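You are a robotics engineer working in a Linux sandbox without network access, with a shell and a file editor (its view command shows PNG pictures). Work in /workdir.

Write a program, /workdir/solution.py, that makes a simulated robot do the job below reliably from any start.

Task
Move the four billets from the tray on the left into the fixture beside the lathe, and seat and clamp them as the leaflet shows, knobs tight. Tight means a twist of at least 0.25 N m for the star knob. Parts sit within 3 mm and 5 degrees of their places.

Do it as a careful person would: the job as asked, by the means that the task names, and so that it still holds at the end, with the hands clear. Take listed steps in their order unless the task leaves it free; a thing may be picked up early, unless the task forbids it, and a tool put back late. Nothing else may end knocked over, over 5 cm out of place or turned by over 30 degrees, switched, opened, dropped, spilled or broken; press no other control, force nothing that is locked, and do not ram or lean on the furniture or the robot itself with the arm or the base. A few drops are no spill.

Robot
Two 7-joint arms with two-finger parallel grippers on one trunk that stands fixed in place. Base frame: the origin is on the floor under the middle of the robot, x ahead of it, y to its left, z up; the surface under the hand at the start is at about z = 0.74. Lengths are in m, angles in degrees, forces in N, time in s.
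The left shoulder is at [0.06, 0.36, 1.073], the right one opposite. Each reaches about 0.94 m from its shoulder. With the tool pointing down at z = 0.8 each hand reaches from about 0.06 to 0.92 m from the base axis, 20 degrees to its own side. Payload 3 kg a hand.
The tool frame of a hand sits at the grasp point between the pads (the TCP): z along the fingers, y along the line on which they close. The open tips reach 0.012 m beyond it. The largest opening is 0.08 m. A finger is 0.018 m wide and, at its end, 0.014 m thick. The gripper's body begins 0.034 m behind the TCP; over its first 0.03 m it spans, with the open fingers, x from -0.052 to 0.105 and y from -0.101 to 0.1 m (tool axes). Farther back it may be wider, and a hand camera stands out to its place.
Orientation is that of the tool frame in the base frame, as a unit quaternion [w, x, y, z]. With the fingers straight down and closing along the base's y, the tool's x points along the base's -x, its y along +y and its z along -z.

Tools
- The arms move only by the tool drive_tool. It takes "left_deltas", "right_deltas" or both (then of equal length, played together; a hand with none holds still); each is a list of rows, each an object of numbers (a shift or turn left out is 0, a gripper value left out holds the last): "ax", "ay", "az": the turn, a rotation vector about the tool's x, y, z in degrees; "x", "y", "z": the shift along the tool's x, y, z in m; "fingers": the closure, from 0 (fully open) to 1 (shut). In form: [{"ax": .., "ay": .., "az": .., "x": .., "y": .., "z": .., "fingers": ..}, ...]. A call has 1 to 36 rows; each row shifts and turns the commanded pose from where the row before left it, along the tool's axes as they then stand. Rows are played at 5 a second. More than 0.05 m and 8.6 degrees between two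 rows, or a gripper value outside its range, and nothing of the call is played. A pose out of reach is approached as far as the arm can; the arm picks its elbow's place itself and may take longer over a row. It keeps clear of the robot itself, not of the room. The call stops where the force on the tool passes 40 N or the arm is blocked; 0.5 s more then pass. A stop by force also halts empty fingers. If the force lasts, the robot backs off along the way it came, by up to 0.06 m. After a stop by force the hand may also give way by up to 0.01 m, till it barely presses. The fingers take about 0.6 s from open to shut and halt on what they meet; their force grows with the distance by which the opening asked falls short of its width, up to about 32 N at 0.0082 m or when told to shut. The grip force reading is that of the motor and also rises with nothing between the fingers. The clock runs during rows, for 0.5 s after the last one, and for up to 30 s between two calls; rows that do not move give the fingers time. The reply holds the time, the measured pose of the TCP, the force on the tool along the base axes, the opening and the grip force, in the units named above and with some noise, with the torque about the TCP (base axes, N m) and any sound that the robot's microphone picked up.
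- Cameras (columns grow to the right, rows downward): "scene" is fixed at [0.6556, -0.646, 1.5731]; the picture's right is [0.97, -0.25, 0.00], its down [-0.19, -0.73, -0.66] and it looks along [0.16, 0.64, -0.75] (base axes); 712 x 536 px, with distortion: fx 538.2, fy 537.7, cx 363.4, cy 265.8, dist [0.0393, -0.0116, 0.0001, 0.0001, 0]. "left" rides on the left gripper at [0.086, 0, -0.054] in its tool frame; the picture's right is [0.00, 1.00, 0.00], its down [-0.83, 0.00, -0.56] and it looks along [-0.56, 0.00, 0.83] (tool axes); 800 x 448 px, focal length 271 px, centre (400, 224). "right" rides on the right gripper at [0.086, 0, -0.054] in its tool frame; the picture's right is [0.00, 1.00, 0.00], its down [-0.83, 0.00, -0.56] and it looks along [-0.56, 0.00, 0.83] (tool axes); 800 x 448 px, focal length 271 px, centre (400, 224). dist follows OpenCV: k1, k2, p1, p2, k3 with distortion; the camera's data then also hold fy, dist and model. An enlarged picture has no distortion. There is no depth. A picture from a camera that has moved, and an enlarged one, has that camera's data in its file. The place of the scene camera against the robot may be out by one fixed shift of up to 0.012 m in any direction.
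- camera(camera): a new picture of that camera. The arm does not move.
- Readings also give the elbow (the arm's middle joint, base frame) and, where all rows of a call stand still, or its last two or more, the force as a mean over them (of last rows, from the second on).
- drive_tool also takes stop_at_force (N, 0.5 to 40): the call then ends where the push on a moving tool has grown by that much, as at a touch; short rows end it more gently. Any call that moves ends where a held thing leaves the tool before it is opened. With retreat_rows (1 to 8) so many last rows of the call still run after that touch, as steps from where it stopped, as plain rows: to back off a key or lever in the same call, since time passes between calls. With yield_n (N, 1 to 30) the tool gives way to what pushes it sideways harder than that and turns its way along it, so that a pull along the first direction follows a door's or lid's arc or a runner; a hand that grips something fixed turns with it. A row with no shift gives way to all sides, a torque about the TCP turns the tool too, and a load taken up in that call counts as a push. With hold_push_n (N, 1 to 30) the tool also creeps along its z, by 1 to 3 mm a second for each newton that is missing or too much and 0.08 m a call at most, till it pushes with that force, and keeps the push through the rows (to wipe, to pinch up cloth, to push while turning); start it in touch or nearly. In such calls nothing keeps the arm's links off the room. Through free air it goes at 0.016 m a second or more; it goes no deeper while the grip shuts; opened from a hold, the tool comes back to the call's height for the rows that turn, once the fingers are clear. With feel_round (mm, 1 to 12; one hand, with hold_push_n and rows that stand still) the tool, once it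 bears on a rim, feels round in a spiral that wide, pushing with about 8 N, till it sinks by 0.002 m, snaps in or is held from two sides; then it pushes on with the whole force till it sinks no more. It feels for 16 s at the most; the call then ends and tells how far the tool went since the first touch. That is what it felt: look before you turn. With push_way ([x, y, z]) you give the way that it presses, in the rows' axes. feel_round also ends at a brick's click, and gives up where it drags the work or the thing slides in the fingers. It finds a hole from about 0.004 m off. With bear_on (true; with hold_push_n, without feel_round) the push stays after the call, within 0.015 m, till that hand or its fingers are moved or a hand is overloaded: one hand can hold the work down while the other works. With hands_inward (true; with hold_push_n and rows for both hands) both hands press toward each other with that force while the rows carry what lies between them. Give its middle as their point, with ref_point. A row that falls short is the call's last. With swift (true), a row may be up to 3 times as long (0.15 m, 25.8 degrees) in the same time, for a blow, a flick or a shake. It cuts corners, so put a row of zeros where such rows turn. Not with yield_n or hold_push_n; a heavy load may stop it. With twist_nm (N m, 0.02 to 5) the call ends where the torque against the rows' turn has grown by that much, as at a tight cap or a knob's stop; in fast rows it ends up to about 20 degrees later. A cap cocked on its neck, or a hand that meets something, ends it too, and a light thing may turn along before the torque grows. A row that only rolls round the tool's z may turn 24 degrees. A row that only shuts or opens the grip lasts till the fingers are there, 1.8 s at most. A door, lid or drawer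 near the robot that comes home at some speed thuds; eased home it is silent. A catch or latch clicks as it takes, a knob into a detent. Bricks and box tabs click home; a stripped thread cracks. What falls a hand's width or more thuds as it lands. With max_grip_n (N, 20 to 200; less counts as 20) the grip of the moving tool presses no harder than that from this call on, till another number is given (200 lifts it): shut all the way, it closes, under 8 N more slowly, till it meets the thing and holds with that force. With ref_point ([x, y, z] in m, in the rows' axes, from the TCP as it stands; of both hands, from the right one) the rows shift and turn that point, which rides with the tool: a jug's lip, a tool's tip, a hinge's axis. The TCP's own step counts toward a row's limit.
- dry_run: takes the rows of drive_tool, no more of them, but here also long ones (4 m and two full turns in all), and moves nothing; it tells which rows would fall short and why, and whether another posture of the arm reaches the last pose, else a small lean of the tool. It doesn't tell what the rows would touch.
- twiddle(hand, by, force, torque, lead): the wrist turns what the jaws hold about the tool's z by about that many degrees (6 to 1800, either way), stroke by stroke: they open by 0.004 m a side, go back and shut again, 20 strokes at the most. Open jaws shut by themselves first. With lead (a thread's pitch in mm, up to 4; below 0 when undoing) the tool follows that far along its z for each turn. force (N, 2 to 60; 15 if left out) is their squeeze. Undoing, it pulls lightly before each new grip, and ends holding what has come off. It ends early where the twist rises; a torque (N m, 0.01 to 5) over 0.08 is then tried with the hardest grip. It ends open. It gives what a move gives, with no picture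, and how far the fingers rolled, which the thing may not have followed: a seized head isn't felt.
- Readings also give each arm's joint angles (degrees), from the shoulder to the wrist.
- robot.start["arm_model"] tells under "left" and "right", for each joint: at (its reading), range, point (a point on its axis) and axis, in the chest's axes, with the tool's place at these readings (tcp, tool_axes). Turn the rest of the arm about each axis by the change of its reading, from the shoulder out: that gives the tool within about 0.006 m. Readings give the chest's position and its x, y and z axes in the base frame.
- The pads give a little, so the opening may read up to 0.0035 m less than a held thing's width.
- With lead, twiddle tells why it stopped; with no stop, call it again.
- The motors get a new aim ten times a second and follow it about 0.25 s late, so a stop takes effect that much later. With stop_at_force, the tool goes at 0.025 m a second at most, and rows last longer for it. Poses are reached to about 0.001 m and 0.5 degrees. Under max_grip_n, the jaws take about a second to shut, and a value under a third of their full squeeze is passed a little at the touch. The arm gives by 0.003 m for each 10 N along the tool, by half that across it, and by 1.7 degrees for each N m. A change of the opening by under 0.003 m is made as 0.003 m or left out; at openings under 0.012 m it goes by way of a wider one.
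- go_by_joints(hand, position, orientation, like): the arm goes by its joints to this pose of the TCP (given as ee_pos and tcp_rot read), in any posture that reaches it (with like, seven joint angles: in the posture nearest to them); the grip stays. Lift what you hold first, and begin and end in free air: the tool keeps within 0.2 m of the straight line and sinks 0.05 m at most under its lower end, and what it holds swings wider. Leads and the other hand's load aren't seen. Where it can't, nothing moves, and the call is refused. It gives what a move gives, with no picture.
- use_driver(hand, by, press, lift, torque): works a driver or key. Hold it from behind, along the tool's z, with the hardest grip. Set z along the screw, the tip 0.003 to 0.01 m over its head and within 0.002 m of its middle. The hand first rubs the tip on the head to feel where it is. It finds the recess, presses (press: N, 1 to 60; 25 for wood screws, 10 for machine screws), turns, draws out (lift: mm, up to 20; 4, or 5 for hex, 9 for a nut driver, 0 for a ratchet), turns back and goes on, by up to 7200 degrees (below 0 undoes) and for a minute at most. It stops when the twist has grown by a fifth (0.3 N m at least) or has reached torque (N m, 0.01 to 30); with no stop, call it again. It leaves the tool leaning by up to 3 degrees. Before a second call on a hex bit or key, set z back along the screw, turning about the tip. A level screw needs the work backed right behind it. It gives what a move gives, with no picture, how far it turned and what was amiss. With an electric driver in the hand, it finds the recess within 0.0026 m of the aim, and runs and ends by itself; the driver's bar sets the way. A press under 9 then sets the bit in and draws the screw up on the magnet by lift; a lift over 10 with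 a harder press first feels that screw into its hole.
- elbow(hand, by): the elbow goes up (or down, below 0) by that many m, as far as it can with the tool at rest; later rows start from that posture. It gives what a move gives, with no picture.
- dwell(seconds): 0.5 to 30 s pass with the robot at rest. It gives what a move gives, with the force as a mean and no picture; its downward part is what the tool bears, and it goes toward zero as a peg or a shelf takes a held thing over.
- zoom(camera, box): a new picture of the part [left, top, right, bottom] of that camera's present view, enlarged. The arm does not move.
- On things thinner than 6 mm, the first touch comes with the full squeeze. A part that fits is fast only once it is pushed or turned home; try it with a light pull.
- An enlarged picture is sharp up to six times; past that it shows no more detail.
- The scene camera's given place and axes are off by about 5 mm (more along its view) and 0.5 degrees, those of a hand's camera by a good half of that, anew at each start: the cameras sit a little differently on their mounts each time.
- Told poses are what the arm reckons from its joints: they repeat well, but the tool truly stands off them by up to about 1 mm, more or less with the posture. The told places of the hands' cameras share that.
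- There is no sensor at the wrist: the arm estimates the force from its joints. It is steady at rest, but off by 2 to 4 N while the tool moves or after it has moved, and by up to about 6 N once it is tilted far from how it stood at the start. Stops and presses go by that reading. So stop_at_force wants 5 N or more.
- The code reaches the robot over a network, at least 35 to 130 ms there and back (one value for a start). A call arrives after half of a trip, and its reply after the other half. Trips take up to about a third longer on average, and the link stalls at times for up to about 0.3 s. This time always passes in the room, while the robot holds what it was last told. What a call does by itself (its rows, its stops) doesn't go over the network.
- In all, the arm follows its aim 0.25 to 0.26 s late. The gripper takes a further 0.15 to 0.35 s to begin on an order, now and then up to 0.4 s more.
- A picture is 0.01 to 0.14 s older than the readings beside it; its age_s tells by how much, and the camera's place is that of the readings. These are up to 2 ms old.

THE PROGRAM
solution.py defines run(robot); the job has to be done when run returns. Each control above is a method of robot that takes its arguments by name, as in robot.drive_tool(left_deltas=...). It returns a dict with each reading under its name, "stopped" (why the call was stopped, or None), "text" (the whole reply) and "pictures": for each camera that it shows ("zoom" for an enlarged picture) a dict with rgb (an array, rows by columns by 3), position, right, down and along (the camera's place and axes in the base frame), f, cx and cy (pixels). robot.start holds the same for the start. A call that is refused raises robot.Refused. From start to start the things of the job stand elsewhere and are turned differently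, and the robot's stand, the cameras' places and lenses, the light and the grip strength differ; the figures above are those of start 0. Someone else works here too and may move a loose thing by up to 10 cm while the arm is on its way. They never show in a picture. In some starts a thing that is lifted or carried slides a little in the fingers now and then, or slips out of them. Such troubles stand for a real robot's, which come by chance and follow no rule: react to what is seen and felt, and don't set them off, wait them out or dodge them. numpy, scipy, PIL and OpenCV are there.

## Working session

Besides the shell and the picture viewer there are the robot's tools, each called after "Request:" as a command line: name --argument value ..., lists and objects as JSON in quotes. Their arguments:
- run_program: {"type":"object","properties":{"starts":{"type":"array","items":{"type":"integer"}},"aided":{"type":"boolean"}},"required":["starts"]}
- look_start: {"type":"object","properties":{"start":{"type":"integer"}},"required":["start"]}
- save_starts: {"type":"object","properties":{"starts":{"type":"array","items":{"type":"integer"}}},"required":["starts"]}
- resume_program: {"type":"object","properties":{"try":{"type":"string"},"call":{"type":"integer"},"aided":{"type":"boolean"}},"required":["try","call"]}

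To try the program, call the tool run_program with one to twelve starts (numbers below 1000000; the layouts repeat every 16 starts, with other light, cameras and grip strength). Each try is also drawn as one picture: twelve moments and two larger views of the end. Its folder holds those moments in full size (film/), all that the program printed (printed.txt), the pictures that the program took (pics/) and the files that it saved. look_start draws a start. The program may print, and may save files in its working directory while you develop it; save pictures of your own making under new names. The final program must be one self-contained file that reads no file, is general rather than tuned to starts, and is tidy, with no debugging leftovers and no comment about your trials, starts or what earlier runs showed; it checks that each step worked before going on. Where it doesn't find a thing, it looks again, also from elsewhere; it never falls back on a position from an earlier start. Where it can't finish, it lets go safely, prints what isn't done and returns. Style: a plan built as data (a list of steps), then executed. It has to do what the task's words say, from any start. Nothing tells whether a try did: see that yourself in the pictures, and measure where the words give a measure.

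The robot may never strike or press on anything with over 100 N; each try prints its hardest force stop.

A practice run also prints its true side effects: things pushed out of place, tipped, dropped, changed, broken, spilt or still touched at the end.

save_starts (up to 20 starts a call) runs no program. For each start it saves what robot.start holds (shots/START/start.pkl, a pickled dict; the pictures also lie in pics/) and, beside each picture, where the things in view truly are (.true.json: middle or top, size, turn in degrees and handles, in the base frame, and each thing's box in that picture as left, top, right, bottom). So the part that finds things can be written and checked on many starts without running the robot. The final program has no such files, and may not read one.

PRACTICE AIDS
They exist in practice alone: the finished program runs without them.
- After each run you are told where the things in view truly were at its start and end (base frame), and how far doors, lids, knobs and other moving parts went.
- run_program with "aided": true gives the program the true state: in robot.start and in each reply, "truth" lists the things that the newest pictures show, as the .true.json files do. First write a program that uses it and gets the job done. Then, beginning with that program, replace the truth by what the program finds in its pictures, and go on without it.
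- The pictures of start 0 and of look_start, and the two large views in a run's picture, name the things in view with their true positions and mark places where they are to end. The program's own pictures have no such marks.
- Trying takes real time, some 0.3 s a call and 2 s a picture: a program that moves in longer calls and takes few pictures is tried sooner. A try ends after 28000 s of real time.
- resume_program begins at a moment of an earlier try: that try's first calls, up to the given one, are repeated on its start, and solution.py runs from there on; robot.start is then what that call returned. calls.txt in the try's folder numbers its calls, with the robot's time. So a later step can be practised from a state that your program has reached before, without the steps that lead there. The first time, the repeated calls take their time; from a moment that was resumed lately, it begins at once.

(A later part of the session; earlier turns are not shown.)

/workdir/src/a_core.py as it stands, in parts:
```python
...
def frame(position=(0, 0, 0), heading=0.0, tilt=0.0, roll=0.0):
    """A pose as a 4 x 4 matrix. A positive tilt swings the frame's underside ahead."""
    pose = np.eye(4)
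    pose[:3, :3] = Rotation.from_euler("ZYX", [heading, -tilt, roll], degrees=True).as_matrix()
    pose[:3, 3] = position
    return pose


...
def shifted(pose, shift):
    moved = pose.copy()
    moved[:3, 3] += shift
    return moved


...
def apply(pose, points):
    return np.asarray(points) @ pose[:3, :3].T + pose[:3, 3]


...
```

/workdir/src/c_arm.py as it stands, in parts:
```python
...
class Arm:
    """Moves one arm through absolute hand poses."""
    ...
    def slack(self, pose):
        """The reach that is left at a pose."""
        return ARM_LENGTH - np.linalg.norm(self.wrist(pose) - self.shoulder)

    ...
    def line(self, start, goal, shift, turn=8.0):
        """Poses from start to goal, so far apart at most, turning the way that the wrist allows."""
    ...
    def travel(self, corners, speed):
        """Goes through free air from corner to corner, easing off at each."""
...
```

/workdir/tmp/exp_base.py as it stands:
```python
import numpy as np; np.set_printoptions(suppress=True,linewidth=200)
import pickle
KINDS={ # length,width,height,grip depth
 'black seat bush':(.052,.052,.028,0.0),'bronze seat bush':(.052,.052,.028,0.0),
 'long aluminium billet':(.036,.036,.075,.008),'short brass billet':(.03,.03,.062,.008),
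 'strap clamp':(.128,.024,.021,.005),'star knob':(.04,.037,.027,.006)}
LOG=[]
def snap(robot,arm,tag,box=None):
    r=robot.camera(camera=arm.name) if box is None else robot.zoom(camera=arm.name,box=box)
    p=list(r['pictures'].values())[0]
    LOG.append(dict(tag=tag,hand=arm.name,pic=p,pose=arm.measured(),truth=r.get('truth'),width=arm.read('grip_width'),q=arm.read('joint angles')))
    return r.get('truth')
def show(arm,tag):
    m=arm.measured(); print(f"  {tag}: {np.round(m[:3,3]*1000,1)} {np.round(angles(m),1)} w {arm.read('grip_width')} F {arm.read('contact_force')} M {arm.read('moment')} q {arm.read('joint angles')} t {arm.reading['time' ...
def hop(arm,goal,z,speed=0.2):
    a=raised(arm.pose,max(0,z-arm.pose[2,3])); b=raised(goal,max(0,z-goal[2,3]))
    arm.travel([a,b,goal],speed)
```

View /workdir/tmp/a.png

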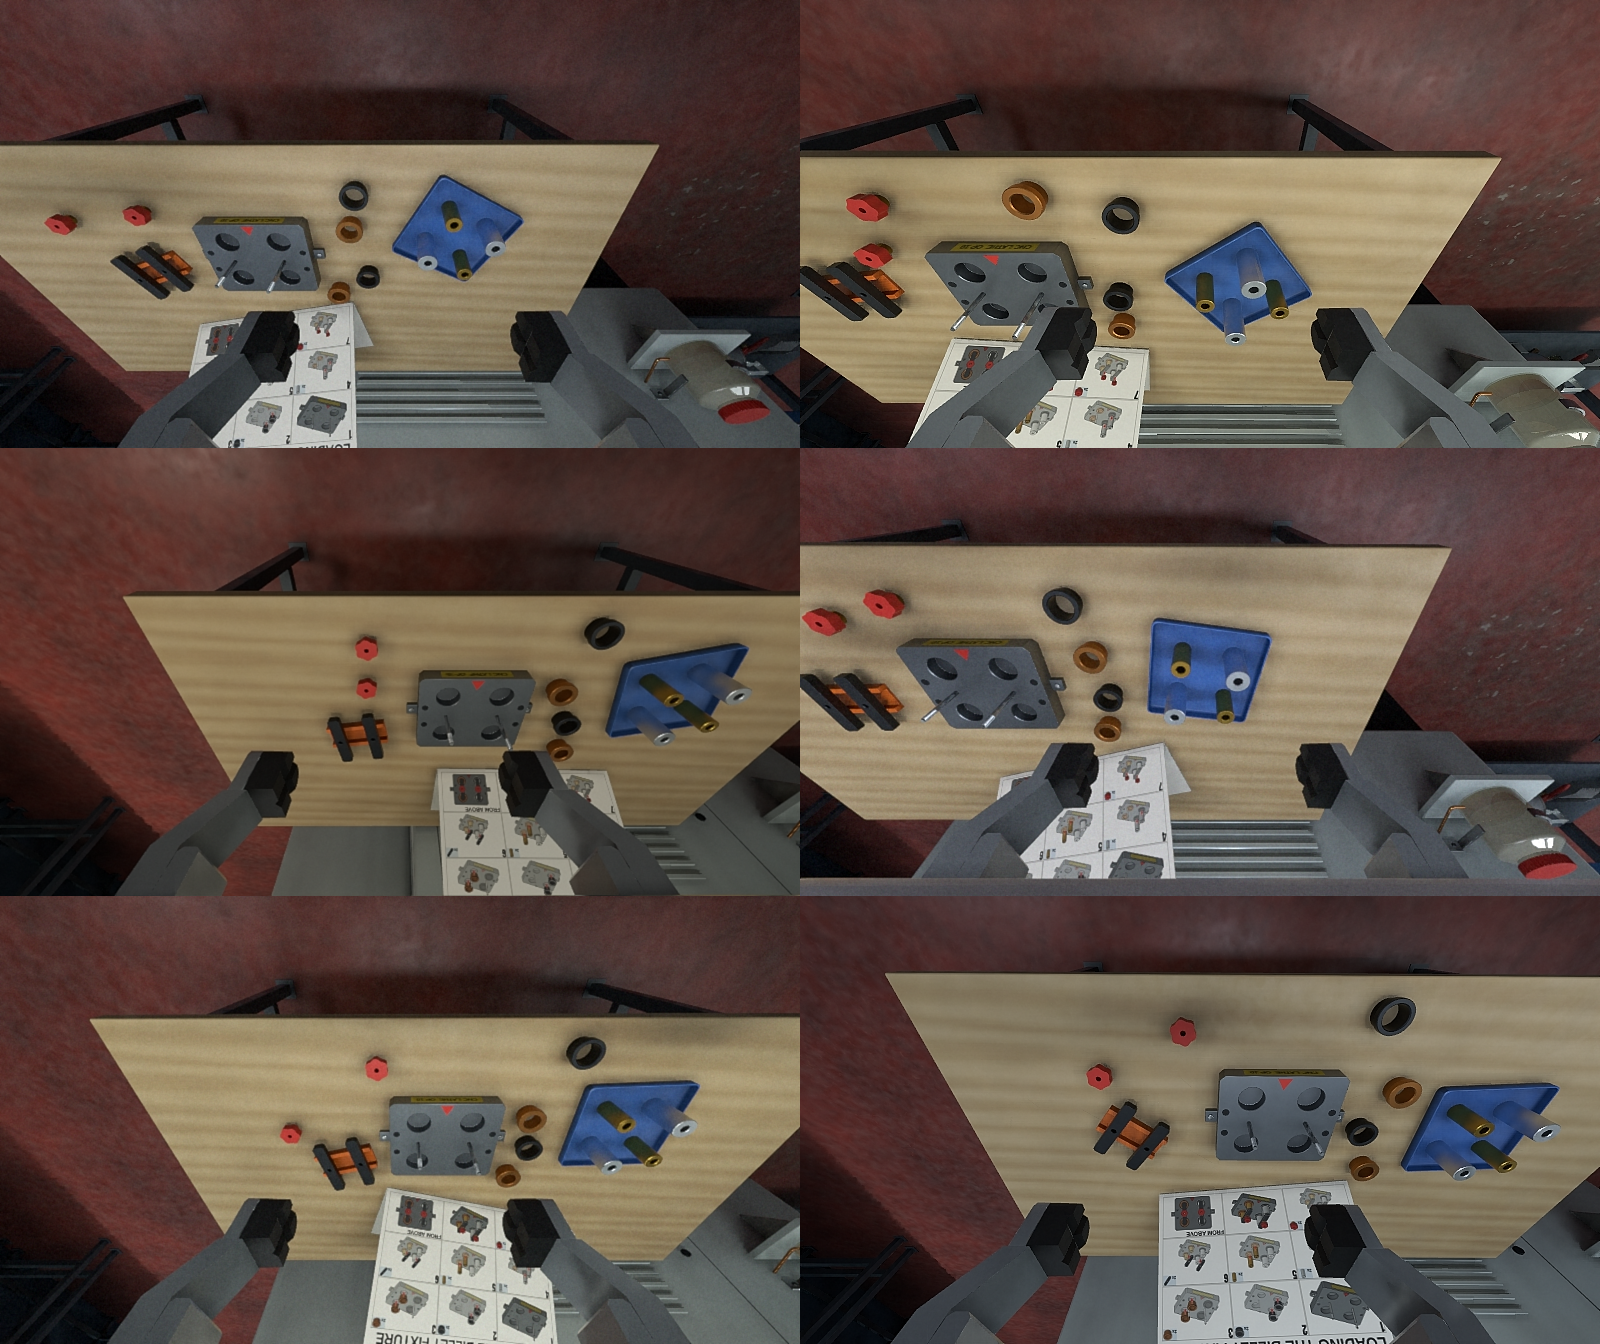

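```bash
cd /workdir && python - <<'EOF'
import pickle,cv2,numpy as np
L=pickle.load(open('runs/013_start16/log.pkl','rb'))+pickle.load(open('runs/015_start16/log.pkl','rb'))
ids=[2,3,4,18,34,35,37,38]
ims=[cv2.resize(L[i]['pic']['rgb'],(800,448)) for i in ids]
m=np.vstack([np.hstack(ims[i:i+2]) for i in (0,2,4,6)])
cv2.imwrite('tmp/b.png',(255*(m[:,:,::-1]/255.)**0.7).astype(np.uint8))
EOF
```

```text
(no output)
```

View /workdir/tmp/b.png

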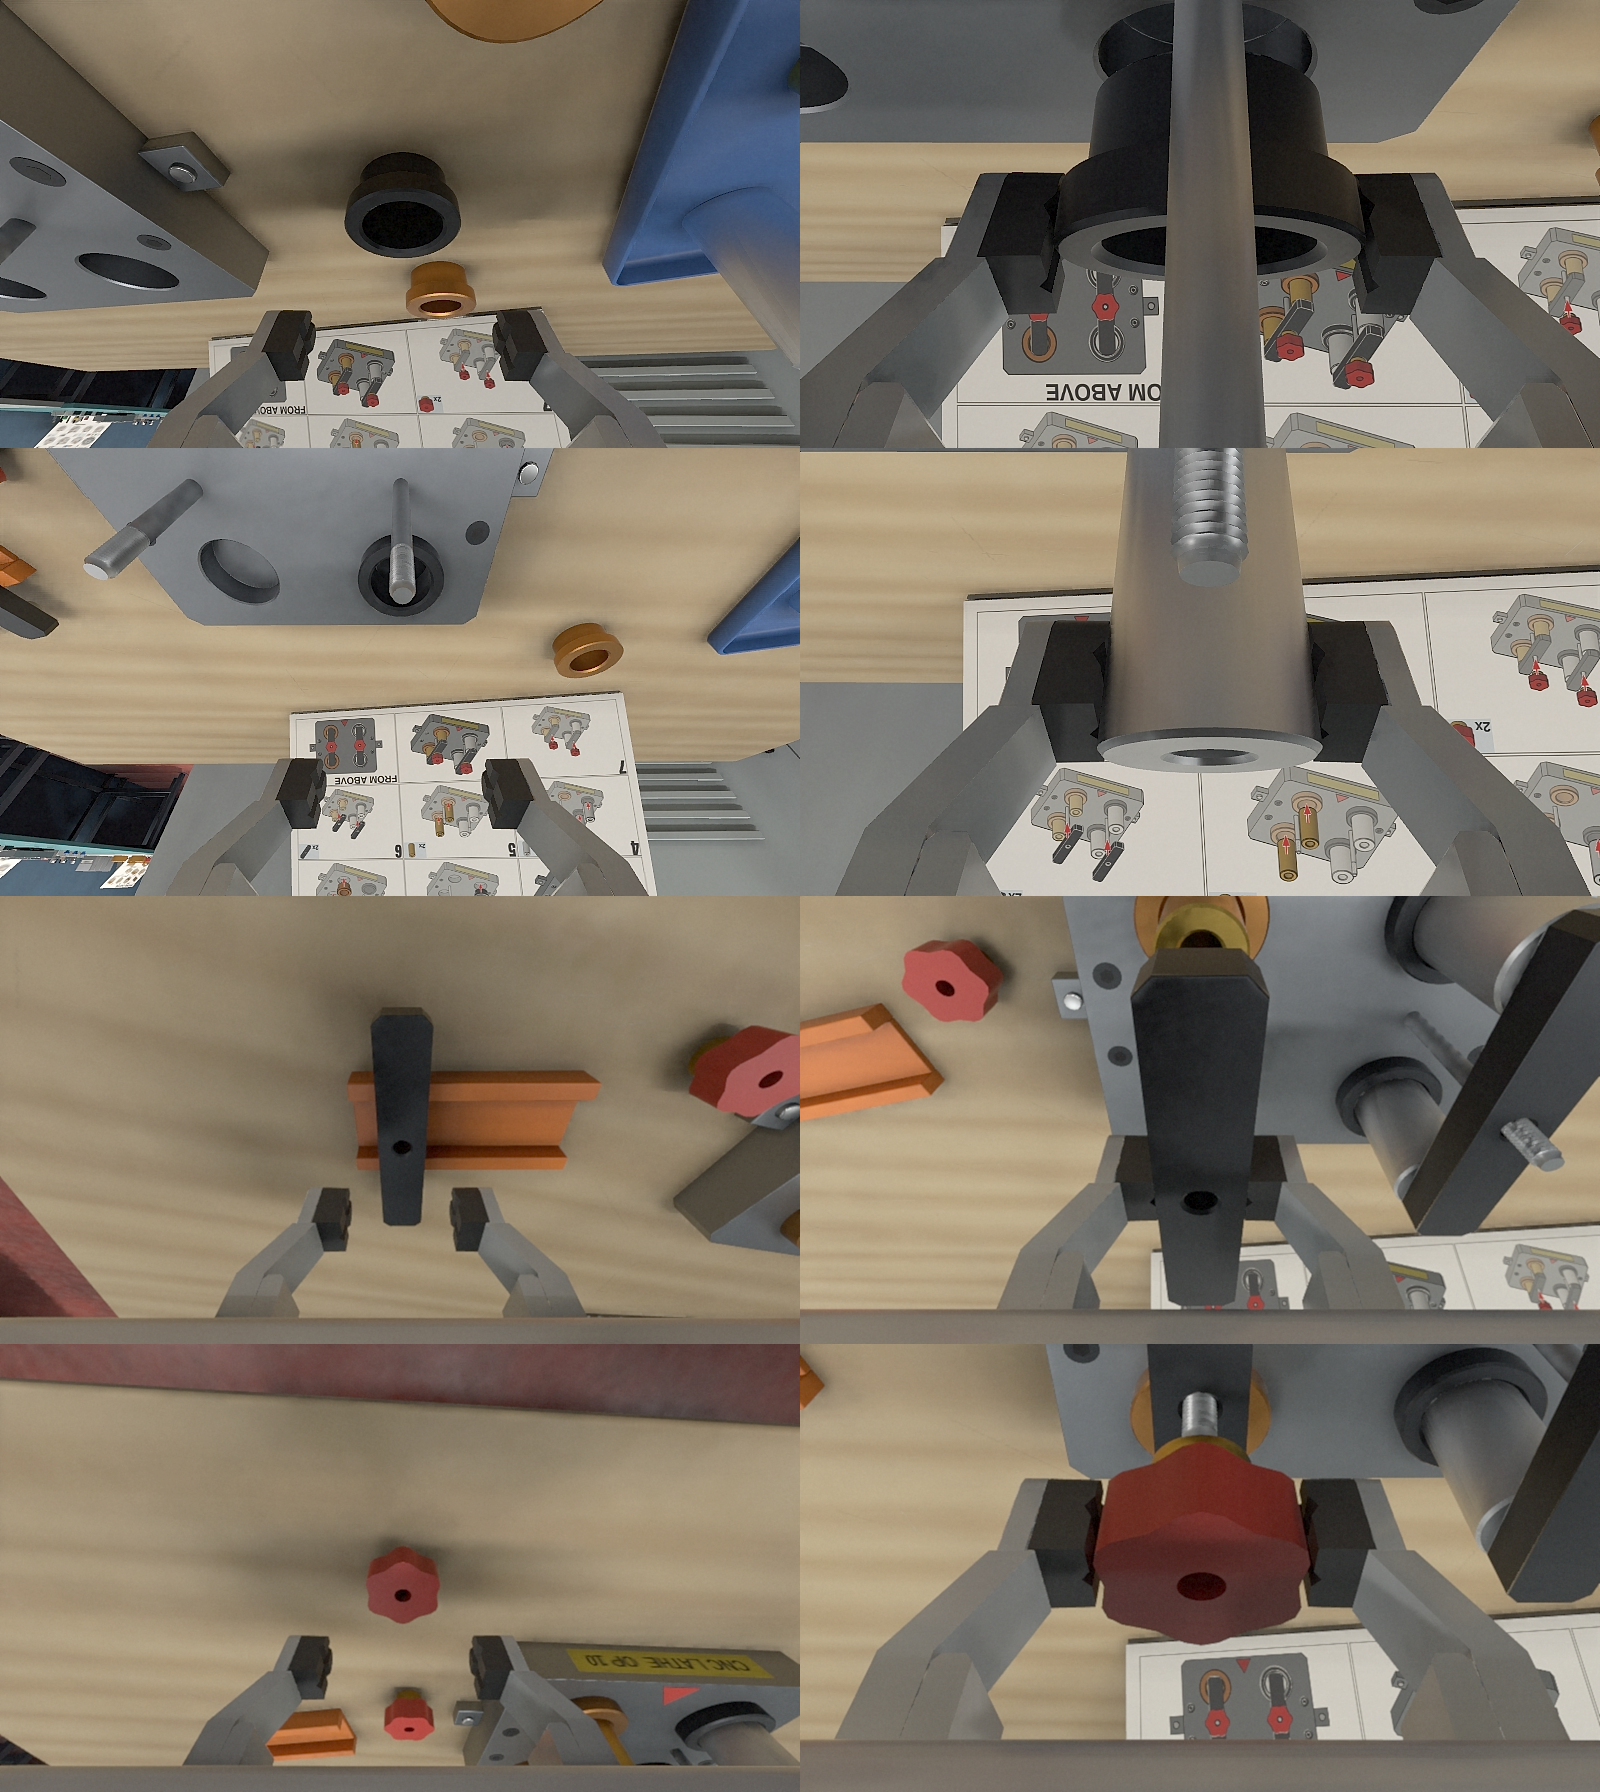

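```bash
cd /workdir && grep -n "def run" -A32 runs/005_start0/solution.py | cut -c1-200; python - <<'EOF'
import pickle,numpy as np
np.set_printoptions(suppress=True,precision=4,linewidth=200)
from scipy.spatial.transform import Rotation
for s in range(0,16,2):
    st=pickle.load(open(f'shots/{s}/start.pkl','rb'))
    out=[]
    for h in('left','right'):
        p=st['pictures'][h]; w,x,y,z=st[h+'_tcp_rot']; R=Rotation.from_quat([x,y,z,w]).as_matrix()
        out+=[R.T@(np.array(p['position'])-st[h+'_ee_pos']),R.T@p['along'],round(p['f'],1)]
    print(s,*out,st['chest position'])
print(p.keys())
EOF
```

```text
37:def run(robot):
38-    a=A(robot)
39-    out=[]
40-    F=[0.778,-0.05,0.78]
41-    a.move('left',[0.5,0.45,1.05],pose(0,0))
42-    for yaw,tilt,dist,az in ((0,0,.24,0),(0,-25,.24,0),(60,-10,.24,60),(110,0,.24,0),(-60,-10,.24,-60),(-90,10,.24,20),(20,15,.3,20)):
43-        if yaw==-60: a.move('right',[0.7,-0.1,0.97],pose(20,0))
44-        out.append(view(a,robot,'right',F,yaw,tilt,dist,az,0.21))
45-    for tg,views in (([0.828,-0.333,0.76],((0,-10,.17),(70,0,.17),(-70,0,.17))),([0.63,-0.232,0.76],((0,-10,.15),(70,0,.15)))):
46-        for yaw,tilt,dist in views:
47-            out.append(view(a,robot,'right',tg,yaw,tilt,dist,None,0.13 if tg[0]>0.8 else 0.05))
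48-    a.move('right',[0.5,-0.45,1.05],pose(0,0))
49-    for yaw,tilt,dist,az in ((0,0,.24,0),(0,-25,.24,0),(-60,-10,.24,-60),(-110,0,.24,0),(60,-10,.24,60),(-20,15,.3,-20)):
50-        if yaw==60: a.move('left',[0.7,0.05,0.97],pose(-20,0))
51-        out.append(view(a,robot,'left',F,yaw,tilt,dist,az,0.21))
52-    for tg in ([0.667,0.09,0.76],[0.721,0.197,0.76],[0.754,0.39,0.81],[0.774,0.306,0.8]):
53-        for yaw,tilt,dist in ((0,-15,.2),(-60,0,.22)):
54-            out.append(view(a,robot,'left',tg,yaw,tilt,dist,None,0.07))
55-    pickle.dump(out,open('views.pkl','wb'))
0 [ 0.0869 -0.0003 -0.0545] [-0.5631  0.0002  0.8265] 270.8 [ 0.0869 -0.0001 -0.0539] [-0.5625 -0.0002  0.8268] 270.8 [-0.0001, 0.0, 1.073]
2 [ 0.0866  0.0003 -0.0546] [-0.5642  0.0007  0.8257] 270.8 [ 0.0862  0.0008 -0.0535] [-0.5627 -0.0002  0.8266] 270.8 [0.0, 0.0, 1.0731]
4 [ 0.0868 -0.0002 -0.0545] [-0.5622  0.0014  0.827 ] 270.8 [ 0.0869  0.0003 -0.0535] [-0.5622  0.0009  0.827 ] 270.8 [-0.0002, -0.0, 1.0731]
6 [ 0.0855 -0.0002 -0.0548] [-0.5619 -0.0002  0.8272] 270.8 [ 0.0858 -0.0006 -0.0538] [-0.5629  0.0001  0.8266] 270.8 [0.0, 0.0001, 1.073]
8 [ 0.0859 -0.0008 -0.0549] [-0.5617  0.0001  0.8273] 270.8 [ 0.0866 -0.0006 -0.0538] [-0.5618 -0.0001  0.8273] 270.8 [0.0, 0.0003, 1.073]
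10 [ 0.0863  0.0007 -0.0546] [-0.562   0.0009  0.8272] 270.8 [ 0.0858  0.0005 -0.0537] [-0.5604  0.0007  0.8282] 270.8 [0.0001, -0.0, 1.0728]
12 [ 0.0863  0.0009 -0.0542] [-0.5633 -0.0007  0.8262] 270.8 [ 0.0861  0.0004 -0.0538] [-0.5625 -0.0002  0.8268] 270.8 [-0.0002, -0.0002, 1.0731]
14 [ 0.0862 -0.0009 -0.0549] [-0.5615 -0.0013  0.8275] 270.8 [ 0.0868  0.     -0.0535] [-0.562  -0.0025  0.8272] 270.8 [0.0001, -0.0002, 1.073]
dict_keys(['position', 'right', 'down', 'along', 'f', 'cx', 'cy', 'age_s', 'rgb'])
```

```bash
cd /workdir && cat > tmp/exp10.py <<'EOF'
def viewpoint(arm,target,distance,swing,tilt):
    ahead=np.array(target)-arm.shoulder; ahead[2]=0
    pose=frame((0,0,0),np.degrees(np.arctan2(ahead[1],ahead[0]))+swing*arm.side,tilt)
    pose[:3,3]=np.array(target)-apply(pose,np.array([-.086,0,.054])+distance*np.array([.56,0,-.83]))
    while arm.slack(pose)<0.03: pose=shifted(pose,-0.01*ahead)
    return pose
def run(robot):
    L,R=Arm(robot,'left'),Arm(robot,'right')
    try:
        L.travel([L.rest],0.22)
        for arm in (R,L):
            for swing,tilt,d in ((65,-5,.24),(0,15,.28),(0,-20,.26),(-60,-10,.24),(-115,0,.24)):
                p=viewpoint(arm,(.78,-.05,.77),d,swing,tilt)
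                mid=arm.line(arm.pose,p,1,30); 
                if min(arm.slack(q) for q in mid)<0.005: print('slack',min(arm.slack(q) for q in mid))
                arm.travel([p],0.22); snap(robot,arm,'cal')
            for y,d,sw in ((.3,.36,0),(.2,.3,-50)):
                arm.travel([viewpoint(arm,(.78,-.05+y*arm.side,.76),d,sw,-15)],0.22); snap(robot,arm,'survey')
            arm.travel([arm.rest],0.22)
    finally:
        pickle.dump((robot.start,LOG),open('log.pkl','wb'))
EOF
cat src/a_core.py src/c_arm.py tmp/exp_base.py tmp/exp10.py > solution.py
```

```text
(no output)
```

Request:
run_program --starts '[32,33,35,38,41,44]' --aided true

```text
start 32: the program ran to its end; ended at 49 s after 31 calls; force stops 0; side effects: none; picture: runs/019_start32/film.png
truly, at the start (base frame, m): black seat bush middle [0.667, 0.09, 0.754], turned -76.0 degrees; long aluminium billet middle [0.754, 0.39, 0.781], turned -77.0 degrees; black seat bush middle [0.815, 0.157, 0.754], turned -118.0 degrees; long aluminium billet middle [0.858, 0.326, 0.781], turned -77.0 degrees; strap clamp middle [0.82, -0.298, 0.759], turned -77.0 degrees; bronze seat bush middle [0.721, 0.197, 0.754], turned -86.0 degrees; short brass billet middle [0.774, 0.306, 0.775], turned -77.0 degrees; bronze seat bush middle [0.917, 0.169, 0.754], turned -96.0 degrees; short brass billet middle [0.838, 0.41, 0.775], turned -77.0 degrees; strap clamp middle [0.836, -0.366, 0.759], turned -77.0 degrees; star knob middle [0.63, -0.231, 0.753], turned -57.0 degrees; star knob middle [0.765, -0.219, 0.753], turned -89.0 degrees; blue billet tray middle [0.806, 0.358, 0.75], turned -77.0 degrees
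truly, at the end (base frame, m): black seat bush middle [0.667, 0.09, 0.754], turned -76.0 degrees; long aluminium billet middle [0.754, 0.39, 0.781], turned -77.0 degrees; black seat bush middle [0.815, 0.157, 0.754], turned -118.0 degrees; long aluminium billet middle [0.858, 0.326, 0.781], turned -77.0 degrees; strap clamp middle [0.82, -0.298, 0.759], turned -77.0 degrees; bronze seat bush middle [0.721, 0.197, 0.754], turned -86.0 degrees; short brass billet middle [0.774, 0.306, 0.775], turned -77.0 degrees; bronze seat bush middle [0.917, 0.169, 0.754], turned -96.0 degrees; short brass billet middle [0.838, 0.41, 0.775], turned -77.0 degrees; strap clamp middle [0.836, -0.366, 0.759], turned -77.0 degrees; star knob middle [0.63, -0.231, 0.753], turned -57.0 degrees; star knob middle [0.765, -0.219, 0.753], turned -89.0 degrees; blue billet tray middle [0.806, 0.358, 0.75], turned -77.0 degrees

start 33: the program ran to its end; ended at 49 s after 31 calls; force stops 0; side effects: none; picture: runs/019_start33/film.png
truly, at the start (base frame, m): black seat bush middle [0.636, 0.155, 0.754], turned -96.0 degrees; long aluminium billet middle [0.709, 0.404, 0.781], turned -119.0 degrees; black seat bush middle [0.839, 0.167, 0.754], turned -92.0 degrees; long aluminium billet middle [0.743, 0.287, 0.781], turned -119.0 degrees; strap clamp middle [0.811, -0.262, 0.759], turned -69.0 degrees; bronze seat bush middle [0.71, 0.139, 0.754], turned -89.0 degrees; short brass billet middle [0.667, 0.329, 0.775], turned -119.0 degrees; bronze seat bush middle [0.891, 0.096, 0.754], turned -96.0 degrees; short brass billet middle [0.784, 0.363, 0.775], turned -119.0 degrees; strap clamp middle [0.836, -0.327, 0.759], turned -69.0 degrees; star knob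 middle [0.676, -0.253, 0.753], turned -80.0 degrees; star knob middle [0.696, -0.41, 0.753], turned -54.0 degrees; blue billet tray middle [0.726, 0.346, 0.75], turned -119.0 degrees
truly, at the end (base frame, m): black seat bush middle [0.636, 0.155, 0.754], turned -96.0 degrees; long aluminium billet middle [0.709, 0.404, 0.781], turned -119.0 degrees; black seat bush middle [0.839, 0.167, 0.754], turned -92.0 degrees; long aluminium billet middle [0.743, 0.287, 0.781], turned -119.0 degrees; strap clamp middle [0.811, -0.262, 0.759], turned -69.0 degrees; bronze seat bush middle [0.71, 0.139, 0.754], turned -89.0 degrees; short brass billet middle [0.667, 0.329, 0.775], turned -119.0 degrees; bronze seat bush middle [0.891, 0.096, 0.754], turned -96.0 degrees; short brass billet middle [0.784, 0.363, 0.775], turned -119.0 degrees; strap clamp middle [0.836, -0.327, 0.759], turned -69.0 degrees; star knob middle [0.676, -0.253, 0.753], turned -80.0 degrees; star knob middle [0.696, -0.41, 0.753], turned -54.0 degrees; blue billet tray middle [0.726, 0.346, 0.75], turned -119.0 degrees

start 35: the program ran to its end; ended at 47 s after 31 calls; force stops 0; side effects: none; picture: runs/019_start35/film.png
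truly, at the start (base frame, m): black seat bush middle [0.63, 0.158, 0.754], turned -83.0 degrees; long aluminium billet middle [0.717, 0.347, 0.781], turned -53.0 degrees; black seat bush middle [0.804, 0.125, 0.754], turned -105.0 degrees; long aluminium billet middle [0.837, 0.33, 0.781], turned -53.0 degrees; strap clamp middle [0.784, -0.31, 0.759], turned -82.0 degrees; bronze seat bush middle [0.605, 0.03, 0.754], turned -116.0 degrees; short brass billet middle [0.769, 0.278, 0.775], turned -53.0 degrees; bronze seat bush middle [0.891, 0.117, 0.754], turned -116.0 degrees; short brass billet middle [0.786, 0.399, 0.775], turned -53.0 degrees; strap clamp middle [0.793, -0.379, 0.759], turned -82.0 degrees; star knob middle [0.616, -0.195, 0.753], turned -95.0 degrees; star knob middle [0.705, -0.248, 0.753], turned -67.0 degrees; strap rest middle [0.789, -0.345, 0.748], turned -82.0 degrees; blue billet tray middle [0.777, 0.339, 0.75], turned -53.0 degrees
truly, at the end (base frame, m): black seat bush middle [0.63, 0.158, 0.754], turned -83.0 degrees; long aluminium billet middle [0.717, 0.347, 0.781], turned -53.0 degrees; black seat bush middle [0.804, 0.125, 0.754], turned -105.0 degrees; long aluminium billet middle [0.837, 0.33, 0.781], turned -53.0 degrees; strap clamp middle [0.784, -0.31, 0.759], turned -82.0 degrees; bronze seat bush middle [0.605, 0.03, 0.754], turned -116.0 degrees; short brass billet middle [0.769, 0.278, 0.775], turned -53.0 degrees; bronze seat bush middle [0.891, 0.117, 0.754], turned -116.0 degrees; short brass billet middle [0.786, 0.399, 0.775], turned -53.0 degrees; strap clamp middle [0.793, -0.379, 0.759], turned -82.0 degrees; star knob middle [0.616, -0.195, 0.753], turned -95.0 degrees; star knob middle [0.705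, -0.248, 0.753], turned -67.0 degrees; blue billet tray middle [0.777, 0.339, 0.75], turned -53.0 degrees; strap rest middle [0.789, -0.345, 0.748], turned -82.0 degrees

start 38: the program ran to its end; ended at 50 s after 31 calls; force stops 0; side effects: none; picture: runs/019_start38/film.png
truly, at the start (base frame, m): black seat bush middle [0.607, 0.145, 0.754], turned -111.0 degrees; long aluminium billet middle [0.691, 0.364, 0.781], turned -77.0 degrees; black seat bush middle [0.814, 0.154, 0.754], turned -82.0 degrees; long aluminium billet middle [0.794, 0.299, 0.781], turned -77.0 degrees; strap clamp middle [0.848, -0.247, 0.759], turned -82.0 degrees; bronze seat bush middle [0.731, 0.117, 0.754], turned -102.0 degrees; short brass billet middle [0.71, 0.28, 0.775], turned -77.0 degrees; bronze seat bush middle [0.899, 0.169, 0.754], turned -68.0 degrees; short brass billet middle [0.775, 0.383, 0.775], turned -77.0 degrees; strap clamp middle [0.857, -0.317, 0.759], turned -82.0 degrees; star knob middle [0.719, -0.253, 0.753], turned -72.0 degrees; star knob middle [0.634, -0.247, 0.753], turned -115.0 degrees; blue billet tray middle [0.742, 0.332, 0.75], turned -77.0 degrees
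truly, at the end (base frame, m): black seat bush middle [0.607, 0.145, 0.754], turned -111.0 degrees; long aluminium billet middle [0.691, 0.364, 0.781], turned -77.0 degrees; black seat bush middle [0.814, 0.154, 0.754], turned -82.0 degrees; long aluminium billet middle [0.794, 0.299, 0.781], turned -77.0 degrees; strap clamp middle [0.848, -0.247, 0.759], turned -82.0 degrees; bronze seat bush middle [0.731, 0.117, 0.754], turned -102.0 degrees; short brass billet middle [0.71, 0.28, 0.775], turned -77.0 degrees; bronze seat bush middle [0.899, 0.169, 0.754], turned -68.0 degrees; short brass billet middle [0.775, 0.383, 0.775], turned -77.0 degrees; strap clamp middle [0.857, -0.317, 0.759], turned -82.0 degrees; star knob middle [0.719, -0.253, 0.753], turned -72.0 degrees; star knob middle [0.634, -0.247, 0.753], turned -115.0 degrees; blue billet tray middle [0.742, 0.332, 0.75], turned -77.0 degrees

start 41: the program ran to its end; ended at 49 s after 31 calls; force stops 0; side effects: none; picture: runs/019_start41/film.png
truly, at the start (base frame, m): black seat bush middle [0.627, 0.124, 0.754], turned -103.0 degrees; long aluminium billet middle [0.72, 0.38, 0.781], turned -98.0 degrees; black seat bush middle [0.803, 0.158, 0.754], turned -91.0 degrees; long aluminium billet middle [0.793, 0.283, 0.781], turned -98.0 degrees; strap clamp middle [0.812, -0.282, 0.759], turned -89.0 degrees; bronze seat bush middle [0.716, 0.145, 0.754], turned -58.0 degrees; short brass billet middle [0.708, 0.295, 0.775], turned -98.0 degrees; bronze seat bush middle [0.885, 0.141, 0.754], turned -113.0 degrees; short brass billet middle [0.805, 0.368, 0.775], turned -98.0 degrees; strap clamp middle [0.814, -0.352, 0.759], turned -89.0 degrees; star knob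 middle [0.625, -0.135, 0.753], turned -108.0 degrees; star knob middle [0.653, -0.243, 0.753], turned -62.0 degrees; blue billet tray middle [0.757, 0.331, 0.75], turned -98.0 degrees; strap rest middle [0.813, -0.317, 0.748], turned -89.0 degrees
truly, at the end (base frame, m): black seat bush middle [0.627, 0.124, 0.754], turned -103.0 degrees; long aluminium billet middle [0.72, 0.38, 0.781], turned -98.0 degrees; black seat bush middle [0.803, 0.158, 0.754], turned -91.0 degrees; long aluminium billet middle [0.793, 0.283, 0.781], turned -98.0 degrees; strap clamp middle [0.812, -0.282, 0.759], turned -89.0 degrees; bronze seat bush middle [0.716, 0.145, 0.754], turned -58.0 degrees; short brass billet middle [0.708, 0.295, 0.775], turned -98.0 degrees; bronze seat bush middle [0.885, 0.141, 0.754], turned -113.0 degrees; short brass billet middle [0.805, 0.368, 0.775], turned -98.0 degrees; strap clamp middle [0.814, -0.352, 0.759], turned -89.0 degrees; star knob middle [0.625, -0.135, 0.753], turned -108.0 degrees; star knob middle [0.653, -0.243, 0.753], turned -62.0 degrees; blue billet tray middle [0.757, 0.331, 0.75], turned -98.0 degrees

start 44: the program ran to its end; ended at 48 s after 31 calls; force stops 0; side effects: none; picture: runs/019_start44/film.png
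truly, at the start (base frame, m): black seat bush middle [0.601, 0.166, 0.754], turned -101.0 degrees; long aluminium billet middle [0.71, 0.339, 0.781], turned -88.0 degrees; black seat bush middle [0.804, 0.127, 0.754], turned -86.0 degrees; long aluminium billet middle [0.799, 0.257, 0.781], turned -88.0 degrees; strap clamp middle [0.838, -0.218, 0.759], turned -76.0 degrees; bronze seat bush middle [0.731, 0.112, 0.754], turned -82.0 degrees; short brass billet middle [0.714, 0.254, 0.775], turned -88.0 degrees; bronze seat bush middle [0.885, 0.102, 0.754], turned -117.0 degrees; short brass billet middle [0.796, 0.343, 0.775], turned -88.0 degrees; strap clamp middle [0.855, -0.286, 0.759], turned -76.0 degrees; star knob middle [0.627, -0.174, 0.753], turned -116.0 degrees; star knob middle [0.765, -0.35, 0.753], turned -89.0 degrees; blue billet tray middle [0.755, 0.298, 0.75], turned -88.0 degrees
truly, at the end (base frame, m): black seat bush middle [0.601, 0.166, 0.754], turned -101.0 degrees; long aluminium billet middle [0.71, 0.339, 0.781], turned -88.0 degrees; black seat bush middle [0.804, 0.127, 0.754], turned -86.0 degrees; long aluminium billet middle [0.799, 0.257, 0.781], turned -88.0 degrees; strap clamp middle [0.838, -0.218, 0.759], turned -76.0 degrees; bronze seat bush middle [0.731, 0.112, 0.754], turned -82.0 degrees; short brass billet middle [0.714, 0.254, 0.775], turned -88.0 degrees; bronze seat bush middle [0.885, 0.102, 0.754], turned -117.0 degrees; short brass billet middle [0.796, 0.343, 0.775], turned -88.0 degrees; strap clamp middle [0.855, -0.286, 0.759], turned -76.0 degrees; star knob middle [0.627, -0.174, 0.753], turned -116.0 degrees; star knob middle [0.765, -0.35, 0.753], turned -89.0 degrees; blue billet tray middle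 [0.755, 0.298, 0.75], turned -88.0 degrees
```

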